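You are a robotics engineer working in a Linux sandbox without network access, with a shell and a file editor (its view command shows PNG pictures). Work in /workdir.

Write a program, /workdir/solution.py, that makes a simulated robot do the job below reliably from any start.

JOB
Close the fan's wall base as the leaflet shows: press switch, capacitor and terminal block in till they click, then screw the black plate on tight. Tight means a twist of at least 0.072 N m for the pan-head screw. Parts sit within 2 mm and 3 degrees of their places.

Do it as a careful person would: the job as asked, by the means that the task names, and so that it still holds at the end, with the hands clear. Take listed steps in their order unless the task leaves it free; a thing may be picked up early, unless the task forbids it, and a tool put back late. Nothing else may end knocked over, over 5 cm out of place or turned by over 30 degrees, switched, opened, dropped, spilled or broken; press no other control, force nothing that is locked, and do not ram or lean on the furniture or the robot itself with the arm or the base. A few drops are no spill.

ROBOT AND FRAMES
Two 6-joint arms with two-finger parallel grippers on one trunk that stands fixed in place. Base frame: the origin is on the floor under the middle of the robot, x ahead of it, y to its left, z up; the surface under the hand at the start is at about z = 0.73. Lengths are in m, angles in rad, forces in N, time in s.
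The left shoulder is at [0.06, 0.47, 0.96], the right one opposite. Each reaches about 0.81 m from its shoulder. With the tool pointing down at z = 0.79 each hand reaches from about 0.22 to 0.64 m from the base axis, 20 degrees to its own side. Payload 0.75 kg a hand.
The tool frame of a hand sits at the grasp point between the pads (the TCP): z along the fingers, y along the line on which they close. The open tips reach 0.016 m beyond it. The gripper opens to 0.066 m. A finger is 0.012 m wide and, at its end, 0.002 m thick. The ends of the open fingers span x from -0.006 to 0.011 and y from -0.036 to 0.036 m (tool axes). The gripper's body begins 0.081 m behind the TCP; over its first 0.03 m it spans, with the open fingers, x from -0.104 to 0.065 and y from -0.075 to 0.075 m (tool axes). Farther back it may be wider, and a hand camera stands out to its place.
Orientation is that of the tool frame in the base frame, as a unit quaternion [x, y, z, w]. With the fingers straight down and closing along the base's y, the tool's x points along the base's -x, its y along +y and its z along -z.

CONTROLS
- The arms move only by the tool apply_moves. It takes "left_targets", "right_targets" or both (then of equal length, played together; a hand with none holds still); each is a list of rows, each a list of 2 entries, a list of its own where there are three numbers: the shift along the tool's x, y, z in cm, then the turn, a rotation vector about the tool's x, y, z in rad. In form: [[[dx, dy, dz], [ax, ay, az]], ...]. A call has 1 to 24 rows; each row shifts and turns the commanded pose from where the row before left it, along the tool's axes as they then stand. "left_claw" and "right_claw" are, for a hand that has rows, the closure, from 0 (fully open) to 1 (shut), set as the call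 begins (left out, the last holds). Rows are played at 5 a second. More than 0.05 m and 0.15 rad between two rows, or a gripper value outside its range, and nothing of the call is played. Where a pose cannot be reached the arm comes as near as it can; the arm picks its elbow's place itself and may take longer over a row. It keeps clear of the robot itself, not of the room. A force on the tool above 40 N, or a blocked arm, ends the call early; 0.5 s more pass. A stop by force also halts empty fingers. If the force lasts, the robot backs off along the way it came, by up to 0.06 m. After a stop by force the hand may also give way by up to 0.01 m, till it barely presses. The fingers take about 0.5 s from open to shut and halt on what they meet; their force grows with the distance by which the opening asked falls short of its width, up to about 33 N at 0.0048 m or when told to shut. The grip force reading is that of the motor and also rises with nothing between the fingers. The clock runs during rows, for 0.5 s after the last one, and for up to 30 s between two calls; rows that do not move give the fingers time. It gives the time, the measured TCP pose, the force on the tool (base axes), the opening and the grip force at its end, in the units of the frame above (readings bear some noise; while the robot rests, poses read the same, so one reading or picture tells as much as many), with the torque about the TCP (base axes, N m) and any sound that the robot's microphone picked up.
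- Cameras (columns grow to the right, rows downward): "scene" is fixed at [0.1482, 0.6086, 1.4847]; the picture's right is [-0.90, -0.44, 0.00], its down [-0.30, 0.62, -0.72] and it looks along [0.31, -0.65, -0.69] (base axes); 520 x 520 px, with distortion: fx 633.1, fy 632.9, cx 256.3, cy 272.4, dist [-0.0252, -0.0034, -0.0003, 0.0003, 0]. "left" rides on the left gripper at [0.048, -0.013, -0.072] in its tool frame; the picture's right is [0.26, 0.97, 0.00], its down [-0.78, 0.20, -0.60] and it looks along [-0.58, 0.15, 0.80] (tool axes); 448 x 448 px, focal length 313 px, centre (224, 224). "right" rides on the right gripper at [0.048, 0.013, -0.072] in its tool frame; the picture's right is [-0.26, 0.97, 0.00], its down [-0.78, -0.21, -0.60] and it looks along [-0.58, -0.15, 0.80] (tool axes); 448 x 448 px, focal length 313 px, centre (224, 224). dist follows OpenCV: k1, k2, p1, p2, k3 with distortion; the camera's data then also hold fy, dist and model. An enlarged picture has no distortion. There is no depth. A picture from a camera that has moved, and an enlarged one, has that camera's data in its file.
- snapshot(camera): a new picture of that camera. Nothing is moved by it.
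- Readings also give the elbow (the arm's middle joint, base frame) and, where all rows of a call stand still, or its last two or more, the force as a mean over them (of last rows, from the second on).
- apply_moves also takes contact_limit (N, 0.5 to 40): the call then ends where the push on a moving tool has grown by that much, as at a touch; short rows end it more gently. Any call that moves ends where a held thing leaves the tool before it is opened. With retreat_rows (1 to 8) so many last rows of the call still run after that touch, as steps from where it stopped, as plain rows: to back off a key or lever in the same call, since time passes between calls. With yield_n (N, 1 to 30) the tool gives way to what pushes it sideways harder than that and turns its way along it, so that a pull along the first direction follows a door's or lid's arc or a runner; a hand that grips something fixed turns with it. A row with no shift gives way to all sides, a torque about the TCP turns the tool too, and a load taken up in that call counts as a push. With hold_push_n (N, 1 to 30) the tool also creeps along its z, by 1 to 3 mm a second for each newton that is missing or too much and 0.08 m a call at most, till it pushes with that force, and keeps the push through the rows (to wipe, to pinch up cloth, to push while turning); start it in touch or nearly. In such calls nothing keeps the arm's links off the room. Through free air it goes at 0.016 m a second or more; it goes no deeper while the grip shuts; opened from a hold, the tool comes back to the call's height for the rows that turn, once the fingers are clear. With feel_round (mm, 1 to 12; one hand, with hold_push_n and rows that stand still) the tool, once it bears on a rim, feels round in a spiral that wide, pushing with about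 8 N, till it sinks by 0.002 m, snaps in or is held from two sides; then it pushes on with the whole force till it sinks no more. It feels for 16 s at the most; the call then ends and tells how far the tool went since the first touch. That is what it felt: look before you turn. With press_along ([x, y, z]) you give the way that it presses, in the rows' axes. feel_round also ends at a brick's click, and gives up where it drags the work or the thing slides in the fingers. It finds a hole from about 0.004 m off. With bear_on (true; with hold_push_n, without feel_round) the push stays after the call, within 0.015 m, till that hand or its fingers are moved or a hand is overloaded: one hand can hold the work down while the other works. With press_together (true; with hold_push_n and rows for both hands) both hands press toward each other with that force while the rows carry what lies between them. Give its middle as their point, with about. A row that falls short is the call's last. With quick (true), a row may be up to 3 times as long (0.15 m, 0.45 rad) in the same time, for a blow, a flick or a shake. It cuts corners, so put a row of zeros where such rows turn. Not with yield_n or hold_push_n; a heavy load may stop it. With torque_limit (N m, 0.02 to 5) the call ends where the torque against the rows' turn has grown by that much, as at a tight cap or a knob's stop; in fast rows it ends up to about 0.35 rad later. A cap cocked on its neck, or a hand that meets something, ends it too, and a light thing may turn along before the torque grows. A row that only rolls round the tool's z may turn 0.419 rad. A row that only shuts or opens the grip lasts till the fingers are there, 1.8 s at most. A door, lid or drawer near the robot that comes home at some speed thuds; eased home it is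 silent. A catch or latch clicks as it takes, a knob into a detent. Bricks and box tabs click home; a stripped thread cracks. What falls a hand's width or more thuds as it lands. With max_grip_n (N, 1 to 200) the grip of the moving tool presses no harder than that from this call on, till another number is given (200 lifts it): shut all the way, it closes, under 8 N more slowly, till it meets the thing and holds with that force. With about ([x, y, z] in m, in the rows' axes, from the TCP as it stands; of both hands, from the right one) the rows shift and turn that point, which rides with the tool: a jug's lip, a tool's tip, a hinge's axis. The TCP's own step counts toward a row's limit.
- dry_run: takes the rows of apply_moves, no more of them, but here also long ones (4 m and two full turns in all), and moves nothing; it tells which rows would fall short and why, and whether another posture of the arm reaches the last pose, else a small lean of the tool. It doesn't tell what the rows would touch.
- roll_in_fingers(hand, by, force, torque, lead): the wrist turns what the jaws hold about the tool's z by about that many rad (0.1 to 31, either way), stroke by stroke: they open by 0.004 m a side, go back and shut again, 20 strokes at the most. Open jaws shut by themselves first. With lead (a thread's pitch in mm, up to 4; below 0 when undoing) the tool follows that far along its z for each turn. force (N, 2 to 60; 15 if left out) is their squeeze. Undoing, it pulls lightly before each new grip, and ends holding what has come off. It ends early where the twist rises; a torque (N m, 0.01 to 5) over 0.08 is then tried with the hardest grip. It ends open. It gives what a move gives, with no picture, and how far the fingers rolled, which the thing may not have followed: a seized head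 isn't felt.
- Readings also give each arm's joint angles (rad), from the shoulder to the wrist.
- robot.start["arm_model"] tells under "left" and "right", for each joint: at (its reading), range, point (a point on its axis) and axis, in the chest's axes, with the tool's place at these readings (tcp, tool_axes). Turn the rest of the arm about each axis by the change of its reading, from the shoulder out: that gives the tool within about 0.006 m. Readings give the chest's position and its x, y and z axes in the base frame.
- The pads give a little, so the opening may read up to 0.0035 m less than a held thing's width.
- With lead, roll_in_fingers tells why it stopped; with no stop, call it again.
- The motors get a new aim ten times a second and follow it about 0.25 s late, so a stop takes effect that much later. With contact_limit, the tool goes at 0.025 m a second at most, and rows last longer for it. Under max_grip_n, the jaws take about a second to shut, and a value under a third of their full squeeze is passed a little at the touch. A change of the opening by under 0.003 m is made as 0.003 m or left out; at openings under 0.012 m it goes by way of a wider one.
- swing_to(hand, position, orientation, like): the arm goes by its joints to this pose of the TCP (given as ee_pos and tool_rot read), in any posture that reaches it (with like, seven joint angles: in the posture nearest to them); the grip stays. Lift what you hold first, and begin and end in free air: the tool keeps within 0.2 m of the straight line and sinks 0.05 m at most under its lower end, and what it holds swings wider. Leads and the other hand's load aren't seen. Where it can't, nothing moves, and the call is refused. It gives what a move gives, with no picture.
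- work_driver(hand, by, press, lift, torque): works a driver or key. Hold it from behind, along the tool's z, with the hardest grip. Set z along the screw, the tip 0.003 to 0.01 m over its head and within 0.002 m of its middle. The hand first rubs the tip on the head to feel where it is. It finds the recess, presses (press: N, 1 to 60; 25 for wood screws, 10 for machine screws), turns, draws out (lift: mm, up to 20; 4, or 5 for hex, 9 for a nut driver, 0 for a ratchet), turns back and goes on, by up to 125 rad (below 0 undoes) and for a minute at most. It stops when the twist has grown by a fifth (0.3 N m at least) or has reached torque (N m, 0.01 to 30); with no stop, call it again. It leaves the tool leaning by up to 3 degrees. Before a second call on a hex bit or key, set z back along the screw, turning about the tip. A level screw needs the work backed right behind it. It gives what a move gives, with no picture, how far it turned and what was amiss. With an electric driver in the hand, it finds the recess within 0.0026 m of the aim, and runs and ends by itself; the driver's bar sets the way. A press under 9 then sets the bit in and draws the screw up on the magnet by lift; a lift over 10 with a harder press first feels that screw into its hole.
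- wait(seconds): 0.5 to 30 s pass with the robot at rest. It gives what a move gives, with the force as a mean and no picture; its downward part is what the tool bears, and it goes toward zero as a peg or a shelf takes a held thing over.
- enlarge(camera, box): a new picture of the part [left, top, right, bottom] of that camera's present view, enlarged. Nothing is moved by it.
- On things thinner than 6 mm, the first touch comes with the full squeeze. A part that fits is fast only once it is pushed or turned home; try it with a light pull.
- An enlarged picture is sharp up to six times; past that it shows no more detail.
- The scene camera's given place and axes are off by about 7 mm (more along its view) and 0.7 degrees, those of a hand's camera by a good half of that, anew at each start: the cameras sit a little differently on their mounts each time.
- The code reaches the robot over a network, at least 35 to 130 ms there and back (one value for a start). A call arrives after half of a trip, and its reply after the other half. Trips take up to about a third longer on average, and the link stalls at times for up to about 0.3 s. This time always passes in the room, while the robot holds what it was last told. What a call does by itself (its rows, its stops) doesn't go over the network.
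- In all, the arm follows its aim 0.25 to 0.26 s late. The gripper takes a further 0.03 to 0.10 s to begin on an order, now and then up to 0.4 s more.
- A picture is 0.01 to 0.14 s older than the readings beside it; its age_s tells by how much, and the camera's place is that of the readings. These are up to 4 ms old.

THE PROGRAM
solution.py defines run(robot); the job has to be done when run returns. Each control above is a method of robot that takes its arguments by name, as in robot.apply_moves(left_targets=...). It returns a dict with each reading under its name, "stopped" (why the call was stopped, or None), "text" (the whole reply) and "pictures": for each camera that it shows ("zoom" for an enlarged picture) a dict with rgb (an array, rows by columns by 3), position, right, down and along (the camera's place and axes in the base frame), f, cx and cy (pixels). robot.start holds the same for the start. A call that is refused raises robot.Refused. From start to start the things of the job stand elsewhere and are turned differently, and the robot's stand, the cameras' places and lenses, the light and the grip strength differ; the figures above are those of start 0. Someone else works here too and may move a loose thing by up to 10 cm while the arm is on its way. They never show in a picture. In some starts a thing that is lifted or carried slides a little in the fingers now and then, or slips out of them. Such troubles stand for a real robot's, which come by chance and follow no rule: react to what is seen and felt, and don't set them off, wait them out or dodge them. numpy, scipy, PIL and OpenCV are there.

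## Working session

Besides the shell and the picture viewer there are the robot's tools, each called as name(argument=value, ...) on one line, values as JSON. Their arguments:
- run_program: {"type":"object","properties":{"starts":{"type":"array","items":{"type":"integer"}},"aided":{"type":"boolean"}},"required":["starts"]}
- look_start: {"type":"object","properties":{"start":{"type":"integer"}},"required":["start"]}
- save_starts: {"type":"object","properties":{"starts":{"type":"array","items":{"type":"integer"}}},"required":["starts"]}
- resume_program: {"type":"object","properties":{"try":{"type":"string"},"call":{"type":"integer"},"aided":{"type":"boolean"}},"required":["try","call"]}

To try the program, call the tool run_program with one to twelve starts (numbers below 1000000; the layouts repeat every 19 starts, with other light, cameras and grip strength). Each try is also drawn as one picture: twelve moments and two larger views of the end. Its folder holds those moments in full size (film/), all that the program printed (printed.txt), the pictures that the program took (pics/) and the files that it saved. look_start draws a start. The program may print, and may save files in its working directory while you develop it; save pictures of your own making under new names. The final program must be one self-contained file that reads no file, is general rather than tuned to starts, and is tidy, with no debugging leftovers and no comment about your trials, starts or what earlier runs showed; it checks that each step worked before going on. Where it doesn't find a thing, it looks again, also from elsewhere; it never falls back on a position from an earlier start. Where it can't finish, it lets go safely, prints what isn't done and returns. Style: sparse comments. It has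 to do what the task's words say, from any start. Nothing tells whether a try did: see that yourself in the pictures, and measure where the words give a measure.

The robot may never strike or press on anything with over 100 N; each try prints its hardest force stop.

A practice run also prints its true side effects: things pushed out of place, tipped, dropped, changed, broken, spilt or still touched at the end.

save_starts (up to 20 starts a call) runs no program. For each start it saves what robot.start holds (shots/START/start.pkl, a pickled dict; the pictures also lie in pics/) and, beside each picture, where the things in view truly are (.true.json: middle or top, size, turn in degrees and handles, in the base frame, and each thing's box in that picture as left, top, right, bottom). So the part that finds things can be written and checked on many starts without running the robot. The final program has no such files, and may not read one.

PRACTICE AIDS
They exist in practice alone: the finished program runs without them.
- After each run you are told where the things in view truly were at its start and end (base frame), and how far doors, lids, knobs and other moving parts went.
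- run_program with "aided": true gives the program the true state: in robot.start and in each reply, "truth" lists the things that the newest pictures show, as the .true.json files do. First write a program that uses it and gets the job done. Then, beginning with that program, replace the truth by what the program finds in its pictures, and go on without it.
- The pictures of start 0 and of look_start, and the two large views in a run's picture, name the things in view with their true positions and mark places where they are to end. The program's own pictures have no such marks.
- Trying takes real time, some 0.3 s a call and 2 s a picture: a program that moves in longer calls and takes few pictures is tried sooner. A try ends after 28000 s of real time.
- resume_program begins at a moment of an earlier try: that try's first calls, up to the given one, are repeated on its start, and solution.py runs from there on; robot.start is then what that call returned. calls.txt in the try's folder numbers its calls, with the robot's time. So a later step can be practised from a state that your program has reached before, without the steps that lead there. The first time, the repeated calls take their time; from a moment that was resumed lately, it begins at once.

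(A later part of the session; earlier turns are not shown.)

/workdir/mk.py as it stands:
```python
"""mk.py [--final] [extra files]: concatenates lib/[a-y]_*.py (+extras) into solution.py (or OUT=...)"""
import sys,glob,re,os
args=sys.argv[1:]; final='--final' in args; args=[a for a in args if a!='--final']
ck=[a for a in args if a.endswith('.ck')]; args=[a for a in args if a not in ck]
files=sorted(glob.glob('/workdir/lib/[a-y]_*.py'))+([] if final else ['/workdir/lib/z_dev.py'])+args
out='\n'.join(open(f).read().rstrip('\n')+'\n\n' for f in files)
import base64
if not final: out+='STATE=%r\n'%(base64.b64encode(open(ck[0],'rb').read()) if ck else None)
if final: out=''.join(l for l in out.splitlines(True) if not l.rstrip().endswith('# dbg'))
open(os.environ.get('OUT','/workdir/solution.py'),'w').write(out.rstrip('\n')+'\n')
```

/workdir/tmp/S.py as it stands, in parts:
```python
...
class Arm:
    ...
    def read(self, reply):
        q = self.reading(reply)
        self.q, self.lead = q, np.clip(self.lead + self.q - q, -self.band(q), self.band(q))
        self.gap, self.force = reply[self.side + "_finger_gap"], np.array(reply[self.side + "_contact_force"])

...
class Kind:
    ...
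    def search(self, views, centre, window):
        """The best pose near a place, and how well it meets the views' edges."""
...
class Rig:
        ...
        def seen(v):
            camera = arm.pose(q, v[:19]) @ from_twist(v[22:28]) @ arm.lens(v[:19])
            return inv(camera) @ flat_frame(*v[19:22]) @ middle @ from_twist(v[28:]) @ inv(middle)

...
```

```bash
cd /workdir; grep -av "^register\|^settle\|^hole\|^head" runs/069_start109/out.txt | cut -c1-230 | head -150
```

```text
locate screw [556.69  98.52 732.36] [0.71 0.67 0.2 ] share 0.66 likeness 1.29 sure inf <screw 11mm tilt 78>
grounded 0.537 -1.435
plan screw direct -1.00 chosen -0.20 here -1.00 last 0.99 lean 167 [0.48 0.28 0.74 1.36 0.   0.  ]
pinch
pregrasp [0. 0. 0.] share 0.00
TROUBLE inserting : the screw is not where it was call 15 
locate screw [552.44  89.49 732.55] [ 0.   -0.94 -0.35] share 0.08 likeness 0.07 sure inf <nothing>
notice screw [526.74 162.21 735.35] share 0.83 shown 1.00 likeness 1.43 <screw 12mm tilt 78>
notice screw [606.99  65.59 796.35] share 0.38 shown 1.00 likeness 0.04 <nothing>
notice screw [638.55 198.62 780.35] share 0.60 shown 0.58 likeness 0.12 <nothing>
locate screw [527.55 168.59 733.04] [ 0.3  -0.94  0.19] share 0.62 likeness 1.38 sure inf <screw 12mm tilt 78>
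grounded 1.337 -0.756
plan screw direct -1.00 chosen -0.20 here -1.00 last 0.99 lean 168 [0.48 0.28 0.74 1.36 0.   0.  ]
pinch
pregrasp [ 0.3  -0.33 -0.37] share 0.90
alight 0.1 [-0.04  0.28  0.15]
grip 14.8 of 17.0 [ 0.48 -0.01  0.14]
lay aside [ 0.48  0.28  0.76 -3.13 -0.26  0.01] 0.909
locate screw [472.79 279.97 742.76] [ 0.26 -0.95  0.2 ] share 0.86 likeness 1.31 sure inf <screw 11mm tilt 78>
grounded 0.633 -0.032
plan screw direct 0.96 chosen 0.96 here 1.00 last 0.99 lean 38 None
pregrasp [ 0.98 -1.55  0.49] share 0.86
alight 1.0 [ 0.35 -0.12  0.85]
grip 8.0 of 9.0 [ 0.29 -1.6   1.01]
bring slack 0.36 ends 3.5 rest 13.1
side [-0.13 -0.65 12.92] believed [-0.05  0.55 13.6 ] [-0.03 -0.01  1.  ] share 0.63
   dip from [-0.11  0.34  1.14] aside [0. 0. 0.]
   descend [ 3.84  3.16  1.41 -0.21] [-0.47 -0.34] [-7.1  7.   4.1]
   descend [4.59 3.39 3.05 3.13] [ 1.07 -1.15] [-7.8  9.   3.1]
  [114 apply_moves t=2114] the left tool went since the first touch: [-0.0009, -0.0006, -0.0009]
felt [-0.5  0.9  6.7] gap 8.0
   felt to [ 0.39 -2.   -7.78]
   dip [-0.42 -0.71 -7.73]
=== RESULT True plate [427, 31, 796] y-94 t0; block [431, 91, 763] y86 t0; capacitor [427, 36, 772] y85 t0; block [423, -17, 771] y85 t0; screw [398, -66, 792] y-109 t0; screw [664, 93, 733] y77 t78; screw [390, 125, 787] y97 t0; 
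locate screw [518.46 167.06 735.1 ] [-0.09 -0.94 -0.32] share 0.19 likeness 0.12 sure inf <nothing>
notice screw [597.76  80.3  796.35] share 0.51 shown 1.00 likeness 0.06 <nothing>
notice screw [627.13 108.72 796.35] share 0.40 shown 1.00 likeness 0.54 <nothing>
notice screw [614.47 111.   796.35] share 0.37 shown 1.00 likeness 0.54 <nothing>
notice screw [601.3   70.37 796.35] share 0.42 shown 1.00 likeness 0.06 <nothing>
notice screw [629.28 198.8  793.35] share 0.54 shown 0.51 likeness 0.39 <nothing>
notice screw [603.72  67.25 796.35] share 0.44 shown 0.62 likeness 0.17 <nothing>
notice screw [664.99   3.74 796.35] share 0.70 shown 0.19 likeness 0.00 <nothing>
notice screw [632.94 198.9  789.35] share 0.34 shown 1.00 likeness 0.24 <nothing>
notice screw [604.12 377.04 754.35] share 0.43 shown 1.00 likeness 0.27 <nothing>
notice screw [439.2  139.74 795.35] share 0.80 shown 0.17 likeness 0.00 <nothing>
notice screw [412.39 141.45 795.35] share 0.57 shown 0.33 likeness 0.00 <nothing>
notice screw [604.74 388.47 756.35] share 0.41 shown 1.00 likeness 0.26 <nothing>
notice screw [597.15  79.01 796.35] share 0.50 shown 1.00 likeness 0.05 <nothing>
notice screw [627.05 107.35 796.35] share 0.37 shown 1.00 likeness 0.75 <nothing>
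notice screw [614.53 110.25 796.35] share 0.39 shown 1.00 likeness 1.54 <nothing>
notice screw [601.43  70.93 796.35] share 0.40 shown 1.00 likeness 0.06 <nothing>
notice screw [628.11 198.88 796.35] share 0.52 shown 0.51 likeness 0.39 <nothing>
notice screw [603.43  67.53 796.35] share 0.44 shown 0.76 likeness 0.29 <nothing>
notice screw [632.68 198.77 788.35] share 0.41 shown 1.00 likeness 0.25 <nothing>
notice screw [664.14   4.27 796.35] share 0.66 shown 0.30 likeness 0.00 <nothing>
notice screw [604.29 374.6  754.35] share 0.41 shown 1.00 likeness 0.25 <nothing>
notice screw [439.14 139.78 795.35] share 0.58 shown 0.33 likeness 0.00 <nothing>
notice screw [412.1  141.58 795.35] share 0.55 shown 0.40 likeness 0.02 <nothing>
notice screw [604.68 384.65 760.35] share 0.40 shown 1.00 likeness 0.27 <nothing>
notice screw [595.87 377.02 754.35] share 0.45 shown 1.00 likeness 0.15 <nothing>
notice screw [367.88 135.47 795.35] share 0.52 shown 1.00 likeness 0.21 <nothing>
notice screw [436.85 136.55 795.35] share 0.50 shown 1.00 likeness 0.07 <nothing>
notice screw [437.91 139.75 795.35] share 0.91 shown 0.22 likeness 0.00 <nothing>
notice screw [604.71 380.78 754.35] share 0.38 shown 1.00 likeness 0.26 <nothing>
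notice screw [629.12 232.17 796.35] share 0.33 shown 1.00 likeness 0.18 <nothing>
notice screw [445.16 355.02 746.35] share 0.34 shown 1.00 likeness 0.37 <nothing>
notice screw [410.72 -97.34 796.35] share 0.56 shown 1.00 likeness 0.15 <nothing>
notice screw [ 408.98 -108.63  790.35] share 0.56 shown 1.00 likeness 0.15 <nothing>
notice screw [421.17 -98.64 785.35] share 0.46 shown 1.00 likeness 0.04 <nothing>
notice screw [ 420.4  -117.87  770.35] share 0.35 shown 1.00 likeness 0.04 <nothing>
notice screw [636.59 -63.74 796.35] share 0.46 shown 1.00 likeness 1.29 <nothing>
notice screw [471.06  21.18 796.35] share 0.32 shown 1.00 likeness 0.11 <nothing>
notice screw [574.26 348.74 735.35] share 0.53 shown 1.00 likeness 0.66 <nothing>
notice screw [596.09 388.12 754.35] share 0.32 shown 1.00 likeness 0.08 <nothing>
notice screw [399.64 -94.27 796.35] share 0.43 shown 1.00 likeness 0.06 <nothing>
notice screw [409.32 136.35 795.35] share 0.36 shown 1.00 likeness 0.04 <screw 22mm tilt 0>
notice screw [435.44 134.16 795.35] share 0.55 shown 1.00 likeness 0.07 <nothing>
notice screw [485.99  90.03 796.35] share 0.41 shown 1.00 likeness 0.12 <nothing>
notice screw [ 416.94 -108.1   790.35] share 0.47 shown 1.00 likeness 0.16 <nothing>
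notice screw [414.79 -95.5  796.35] share 0.38 shown 1.00 likeness 0.12 <nothing>
notice screw [420.3  -94.14 796.35] share 0.35 shown 1.00 likeness 0.06 <nothing>
notice screw [427.14  21.35 796.35] share 0.43 shown 1.00 likeness 1.26 <nothing>
notice screw [604.2  391.61 754.35] share 0.30 shown 1.00 likeness 0.19 <nothing>
notice screw [388.84 -91.56 796.35] share 0.56 shown 0.56 likeness 0.00 <screw 21mm tilt 0>
notice screw [ 405.   -106.45  790.35] share 0.56 shown 1.00 likeness 0.53 <nothing>
notice screw [403.67 -95.51 796.35] share 0.59 shown 0.38 likeness 0.06 <nothing>
notice screw [611.06 223.11 779.35] share 0.37 shown 1.00 likeness 0.16 <nothing>
notice screw [595.38 273.67 754.35] share 0.48 shown 1.00 likeness 0.77 <nothing>
notice screw [436.46 140.3  795.35] share 0.55 shown 1.00 likeness 0.06 <nothing>
notice screw [654.76 168.28 735.35] share 0.38 shown 1.00 likeness 0.08 <nothing>
notice screw [613.38 216.79 779.35] share 0.42 shown 1.00 likeness 0.19 <nothing>
notice screw [588.15 125.   795.35] share 0.53 shown 0.81 likeness 1.52 <nothing>
notice screw [596.59 270.67 754.35] share 0.38 shown 1.00 likeness 0.31 <nothing>
notice screw [653.26 167.89 735.35] share 0.28 shown 1.00 likeness 0.07 <nothing>
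notice screw [584.94  83.52 783.35] share 0.54 shown 1.00 likeness 0.04 <nothing>
notice screw [615.62 214.08 779.35] share 0.39 shown 1.00 likeness 0.17 <nothing>
notice screw [604.38 119.96 796.35] share 0.46 shown 1.00 likeness 1.52 <nothing>
notice screw [591.21 121.24 795.35] share 0.46 shown 1.00 likeness 1.52 <nothing>
notice screw [597.99 270.05 754.35] share 0.45 shown 1.00 likeness 0.10 <nothing>
notice screw [584.79 112.9  783.35] share 0.58 shown 1.00 likeness 0.05 <nothing>
notice screw [610.04 148.57 788.35] share 0.45 shown 1.00 likeness 1.45 <nothing>
notice screw [606.24 229.13 768.35] share 0.50 shown 0.70 likeness 0.20 <nothing>
notice screw [434.12 142.24 795.35] share 0.45 shown 1.00 likeness 0.24 <nothing>
notice screw [606.03 212.58 772.35] share 0.38 shown 1.00 likeness 1.29 <nothing>
notice screw [578.59  71.69 771.35] share 0.56 shown 0.69 likeness 0.04 <nothing>
notice screw [434.07 138.57 795.35] share 0.46 shown 1.00 likeness 0.06 <nothing>
notice screw [584.56 109.51 780.35] share 0.53 shown 1.00 likeness 1.35 <nothing>
notice screw [655.63 168.1  735.35] share 0.29 shown 1.00 likeness 0.09 <nothing>
notice screw [584.78 112.79 791.35] share 0.50 shown 1.00 likeness 1.19 <nothing>
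notice screw [407.45 140.14 795.35] share 0.41 shown 1.00 likeness 0.06 <screw 21mm tilt 0>
notice screw [616.93 148.4  782.35] share 0.55 shown 1.00 likeness 1.41 <nothing>
notice screw [440.92 156.77 755.35] share 0.58 shown 0.51 likeness 0.13 <nothing>
notice screw [612.43 208.16 779.35] share 0.39 shown 1.00 likeness 0.15 <nothing>
notice screw [585.26  52.33 776.35] share 0.38 shown 1.00 likeness 0.06 <nothing>
notice screw [595.44  79.72 796.35] share 0.45 shown 1.00 likeness 1.50 <nothing>
notice screw [585.09  79.66 794.35] share 0.39 shown 1.00 likeness 1.50 <nothing>
notice screw [ 604.63 -219.86  796.35] share 0.34 shown 1.00 likeness 0.11 <nothing>
notice screw [ 621.91 -193.04  796.35] share 0.52 shown 1.00 likeness 0.13 <nothing>
notice screw [430.35 139.12 795.35] share 0.46 shown 1.00 likeness 1.00 <nothing>
notice screw [656.79 169.37 735.35] share 0.33 shown 1.00 likeness 0.12 <nothing>
notice screw [578.34  71.46 760.35] share 0.36 shown 1.00 likeness 0.04 <nothing>
notice screw [607.21 221.3  755.35] share 0.70 shown 0.32 likeness 0.00 <nothing>
notice screw [578.74 113.98 768.35] share 0.53 shown 1.00 likeness 1.46 <nothing>
notice screw [405.38 141.5  795.35] share 0.42 shown 1.00 likeness 0.10 <screw 20mm tilt 0>
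notice screw [355.95 115.4  754.35] share 0.45 shown 1.00 likeness 0.19 <nothing>
notice screw [428.14  86.99 795.35] share 0.44 shown 1.00 likeness 0.81 <nothing>
notice screw [606.59 211.5  769.35] share 0.34 shown 1.00 likeness 0.17 <nothing>
notice screw [611.99 148.12 770.35] share 0.60 shown 1.00 likeness 1.39 <nothing>
locate screw [612.82 139.72 781.12] [ 0.83 -0.41 -0.37] share 0.13 likeness 0.19 sure inf <nothing>
notice screw [637.97  99.76 796.35] share 0.41 shown 1.00 likeness 0.96 <nothing>
notice screw [608.87  72.57 796.35] share 0.35 shown 1.00 likeness 0.14 <nothing>
notice screw [636.23 198.53 795.35] share 0.36 shown 1.00 likeness 0.32 <nothing>
notice screw [604.55 354.87 768.35] share 0.41 shown 1.00 likeness 0.26 <nothing>
notice screw [602.22  68.15 796.35] share 0.39 shown 1.00 likeness 0.08 <nothing>
notice screw [652.7   26.34 796.35] share 0.60 shown 1.00 likeness 0.14 <nothing>
notice screw [449.97 153.41 796.35] share 0.43 shown 1.00 likeness 0.16 <nothing>
notice screw [600.86  72.13 796.35] share 0.36 shown 1.00 likeness 0.06 <nothing>
notice screw [628.72 102.83 796.35] share 0.39 shown 0.92 likeness 0.55 <nothing>
notice screw [617.73 102.83 796.35] share 0.31 shown 0.89 likeness 0.54 <nothing>
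notice screw [448.37 154.96 793.35] share 0.52 shown 1.00 likeness 0.03 <nothing>
notice screw [629.   225.01 796.35] share 0.41 shown 1.00 likeness 0.03 <nothing>
notice screw [438.37 140.53 795.35] share 0.73 shown 0.33 likeness 0.00 <nothing>
notice screw [641.83 129.69 796.35] share 0.33 shown 1.00 likeness 1.51 <nothing>
notice screw [613.14 101.32 796.35] share 0.49 shown 1.00 likeness 0.04 <nothing>
notice screw [629.94 132.31 796.35] share 0.36 shown 1.00 likeness 1.50 <nothing>
notice screw [435.94 214.23 746.35] share 0.56 shown 1.00 likeness 0.19 <nothing>
notice screw [605.52 269.28 759.35] share 0.27 shown 1.00 likeness 0.13 <nothing>
notice screw [495.4  205.17 756.35] share 0.56 shown 1.00 likeness 0.42 <nothing>
notice screw [602.62  68.14 796.35] share 0.37 shown 1.00 likeness 0.08 <nothing>
notice screw [450.11 153.42 796.35] share 0.51 shown 1.00 likeness 0.11 <nothing>
```

```bash
cd /workdir; for r in 060_start31 060_start34 068_start42; do echo "## $r"; grep -a "^=== DONE\|not where it was" runs/$r/out.txt | grep -a -B1 -A1 "not where" | cut -c1-420; done; cat > tmp/t77.py <<'E'
import re,glob,numpy as np
rng=np.random.default_rng(0); seen={}
for f in sorted(glob.glob('/workdir/runs/06[078]_*/out.txt')):
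    n=int(re.search(r'start(\d+)',f).group(1))%19; L=open(f,errors='ignore').read().splitlines()
    g=lambda k:[l for l in L if l.startswith('=== DONE %d '%k)]
    if not g(0) or not g(1): continue
    P=lambda l:[(a,np.array(eval(b))) for a,b in re.findall(r'(\w+) (\[[-\d, ]+\])',l)]
    h=[p for a,p in P(g(0)[0]) if a=='housing'][0]
    T=[(a,p) for a,p in P((g(2) or g(1))[0]) if a in('block','capacitor','screw')]
    if len(T)>len(seen.get(n,(0,[]))[1]): seen[n]=(h,T)
tot=[]
for n,(h,T) in sorted(seen.items()):
    fr=[]
    for a,p in T:
        A=rng.uniform(0,6.28,2000); R=rng.uniform(50,100,2000); q=p[:2]+R[:,None]*np.c_[np.cos(A),np.sin(A)]; r=q-h[:2]
        real=(r[:,0]>125)&(r[:,1]<215)
        guess=((r[:,0]>125)&(r[:,1]<265))|((r[:,0]>125)&(r[:,1]>270)&(r[:,1]<560))
        reach=np.hypot(q[:,0]-60,q[:,1]-470)<730
        fr.append((np.mean(guess&~real&reach),np.mean(~reach&~real)))
    print(n,h[:2],len(T),np.round(np.mean(fr,0),2),[(int(p[0]-h[0]),int(p[1]-h[1])) for a,p in T]); tot.append(np.mean(fr,0))
print(np.mean(tot,0))
E
python tmp/t77.py
```

```text
## 060_start31
=== DONE 3 pressing in the switch cpu 3 rss 193 plate [427, -276, 748] y-90 t0; block [425, 95, 763] y179 t0; capacitor [516, 313, 746] y73 t90; block [419, 418, 747] y8 t90; screw [340, 183, 742] y-169 t78; screw [577, 78, 733] y-43 t78; screw [495, 382, 742] y-27 t78; screw [392, 199, 742] y-172 t78; housing [424, 23, 769] y-91 t0; leaflet [811, -80, 863] y-94 t0
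TROUBLE pressing in the capacitor : the capacitor is not where it was call 271 
=== DONE 4 pressing in the capacitor cpu 19 rss 206 plate [427, -276, 748] y-90 t0; block [425, 95, 763] y179 t0; capacitor [424, 40, 772] y88 t0; block [419, 418, 747] y8 t90; screw [340, 183, 742] y-169 t78; screw [577, 78, 733] y-43 t78; screw [495, 382, 742] y-27 t78; screw [392, 199, 742] y-172 t78; housing [424, 23, 769] y-91 t0; leaflet [811, -80, 863] y-94 t0
## 060_start34
=== DONE 3 pressing in the switch cpu 6 rss 208 plate [399, -275, 748] y-92 t0; block [414, 96, 763] y86 t0; capacitor [517, 303, 746] y24 t90; block [449, 361, 747] y-86 t90; screw [478, 421, 742] y41 t78; screw [351, 195, 742] y129 t78; screw [580, 195, 733] y110 t78; screw [415, 201, 742] y-104 t78; housing [410, 25, 769] y-93 t0; leaflet [678, -122, 863] y-92 t0
TROUBLE pressing in the capacitor : the capacitor is not where it was call 321 
=== DONE 4 pressing in the capacitor cpu 28 rss 220 plate [399, -275, 748] y-92 t0; block [415, 96, 763] y86 t0; capacitor [412, 41, 772] y-93 t0; block [449, 361, 747] y-86 t90; screw [478, 421, 742] y41 t78; screw [351, 195, 742] y129 t78; screw [580, 195, 733] y110 t78; screw [415, 201, 742] y-104 t78; housing [411, 25, 769] y-93 t0; leaflet [678, -122, 863] y-92 t0
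## 068_start42
=== DONE 6 laying the plate on cpu 3 rss 223 plate [411, 34, 796] y-94 t0; block [415, 95, 763] y176 t0; capacitor [411, 40, 772] y-93 t0; block [408, -14, 771] y-94 t0; screw [365, 197, 742] y-72 t78; screw [285, 20, 733] y-101 t78; screw [523, 410, 742] y65 t78; screw [492, 416, 742] y-117 t78; housing [410, 24, 769] y-94 t0
TROUBLE fastening screw 1 : the screw is not where it was call 900 
=== DONE 7 fastening screw 1 cpu 29 rss 264 plate [413, 36, 796] y-94 t0; block [417, 96, 763] y176 t0; capacitor [413, 42, 772] y-93 t0; block [409, -12, 771] y-95 t0; screw [367, 199, 742] y-73 t78; screw [285, 20, 733] y-101 t78; screw [525, 412, 742] y65 t78; screw [377, 131, 787] y-95 t0; housing [412, 25, 769] y-94 t0; leaflet [688, -143, 863] y-87 t0Traceback (most recent call last):
  File "/workdir/tmp/t77.py", line 8, in <module>
    h=[p for a,p in P(g(0)[0]) if a=='housing'][0]
      ~~~~~~~~~~~~~~~~~~~~~~~~~~~~~~~~~~~~~~~~~^^^
IndexError: list index out of range
```

```bash
cd /workdir; python - <<'E'
s=open('tmp/t77.py').read()
s=s.replace("h=[p for a,p in P(g(0)[0]) if a=='housing'][0]","h=np.array(H[n])")
s=s.replace("rng=np","H=[(513,-54),(463,-54),(513,-204),(463,-104),(463,-154),(513,-104),(463,-54),(463,-54),(463,-104),(463,-104),(463,-54),(513,-54),(563,-54),(463,-104),(463,-104),(463,-154),(513,-54),(513,-54),(463,-154)]\nrng=np")
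s=s.replace("runs/06[078]_*","runs/0[56]*_*")
open('tmp/t77.py','w').write(s)
E
python tmp/t77.py
```

```text
0 [513 -54] 7 [0. 0.] [(-7, 257), (-138, 251), (1, 441), (-53, 368), (-67, 456), (-213, 285), (5, 328)]
1 [463 -54] 7 [0.08 0.  ] [(14, 248), (-29, 453), (-171, 198), (99, 263), (98, 239), (-31, 281), (-15, 394)]
2 [ 513 -204] 7 [0. 0.] [(16, 443), (-20, 507), (-42, 590), (-84, 596), (-55, 484), (-31, 467), (-193, 288)]
3 [ 463 -104] 7 [0.05 0.  ] [(79, 177), (-31, 514), (22, 422), (100, 250), (-22, 445), (-140, 294), (-188, 122)]
4 [ 463 -154] 7 [0.02 0.  ] [(76, 177), (43, 509), (-35, 551), (-107, 355), (-181, 170), (49, 569), (18, 574)]
5 [ 513 -104] 7 [0.08 0.01] [(-38, 347), (-31, 425), (53, 323), (-219, 249), (113, 382), (5, 263), (107, 147)]
6 [463 -54] 7 [0.08 0.  ] [(-31, 308), (-97, 241), (-13, 458), (29, 225), (101, 166), (114, 303), (-172, 197)]
7 [463 -54] 7 [0.07 0.  ] [(74, 200), (8, 324), (10, 438), (-42, 475), (-178, 235), (40, 411), (110, 283)]
8 [ 463 -104] 7 [0.19 0.  ] [(119, 185), (-31, 516), (21, 487), (103, 387), (112, 242), (-183, 104), (119, 318)]
9 [ 463 -104] 7 [0.06 0.  ] [(35, 358), (92, 332), (36, 460), (-95, 304), (-163, 338), (-1, 395), (-36, 485)]
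10 [463 -54] 7 [0.03 0.  ] [(-14, 299), (-99, 247), (-44, 251), (-171, 252), (54, 472), (50, 421), (-6, 378)]
11 [513 -54] 7 [0.02 0.  ] [(-42, 274), (-28, 379), (-15, 472), (-69, 421), (-62, 470), (-57, 322), (112, 182)]
12 [563 -54] 7 [0.   0.01] [(-111, 295), (-47, 369), (-144, 474), (-224, 240), (25, 134), (-68, 439), (-172, 256)]
13 [ 463 -104] 7 [0.02 0.  ] [(84, 200), (-30, 500), (40, 476), (2, 372), (-178, 242), (11, 287), (-55, 299)]
14 [ 463 -104] 7 [0.15 0.  ] [(38, 386), (110, 308), (-2, 485), (63, 263), (106, 245), (104, 200), (42, 280)]
15 [ 463 -154] 7 [0.08 0.  ] [(31, 419), (56, 461), (-12, 519), (18, 577), (-111, 354), (117, 349), (-47, 360)]
16 [513 -54] 6 [0.06 0.  ] [(-108, 262), (14, 242), (-34, 423), (-69, 382), (-56, 477), (112, 284)]
17 [513 -54] 7 [0.03 0.  ] [(-53, 283), (-20, 371), (-43, 442), (-37, 403), (-225, 204), (102, 243), (-71, 441)]
18 [ 463 -154] 7 [0.08 0.  ] [(-18, 350), (-9, 478), (114, 284), (-20, 411), (-18, 549), (102, 190), (42, 315)]
[0.05716667 0.0016203 ]
```

```bash
cd /workdir; python mk.py --final && python chk.py solution.py --unused; wc solution.py; awk 'length>130' solution.py | wc -l; grep -n "log(\|keep(\|SPY\|DBG\|probe(\|open(\|truth\|FORCES" solution.py; python -c "import ast;ast.parse(open('solution.py').read())"; cp solution.py tmp/final_070.py; cp -r lib lib_bak_070
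```

```text
unused local views in right_way_up 786
unused local T in housing_edges 1357
unused local view in housing_edges 1357
unused name Exception
  2468  15681 122857 solution.py
0
303:    "grey": lambda r, g, b, level: np.clip(np.log((b + 12) / (r + 12)), -0.45, -0.05) * 2.5,
306:    "any": lambda r, g, b, level: np.log(np.dstack([r + 20, b + 20, ((b + 15) / (r + 15)) ** 1.5])) * 0.6,
1984:    patch = sample(np.log(view.rgb.mean(2) + 20), overhead(view, carry(pose, Z * HEAD_TOP), 2.6 * MM, 0.1 * MM)[1])
```

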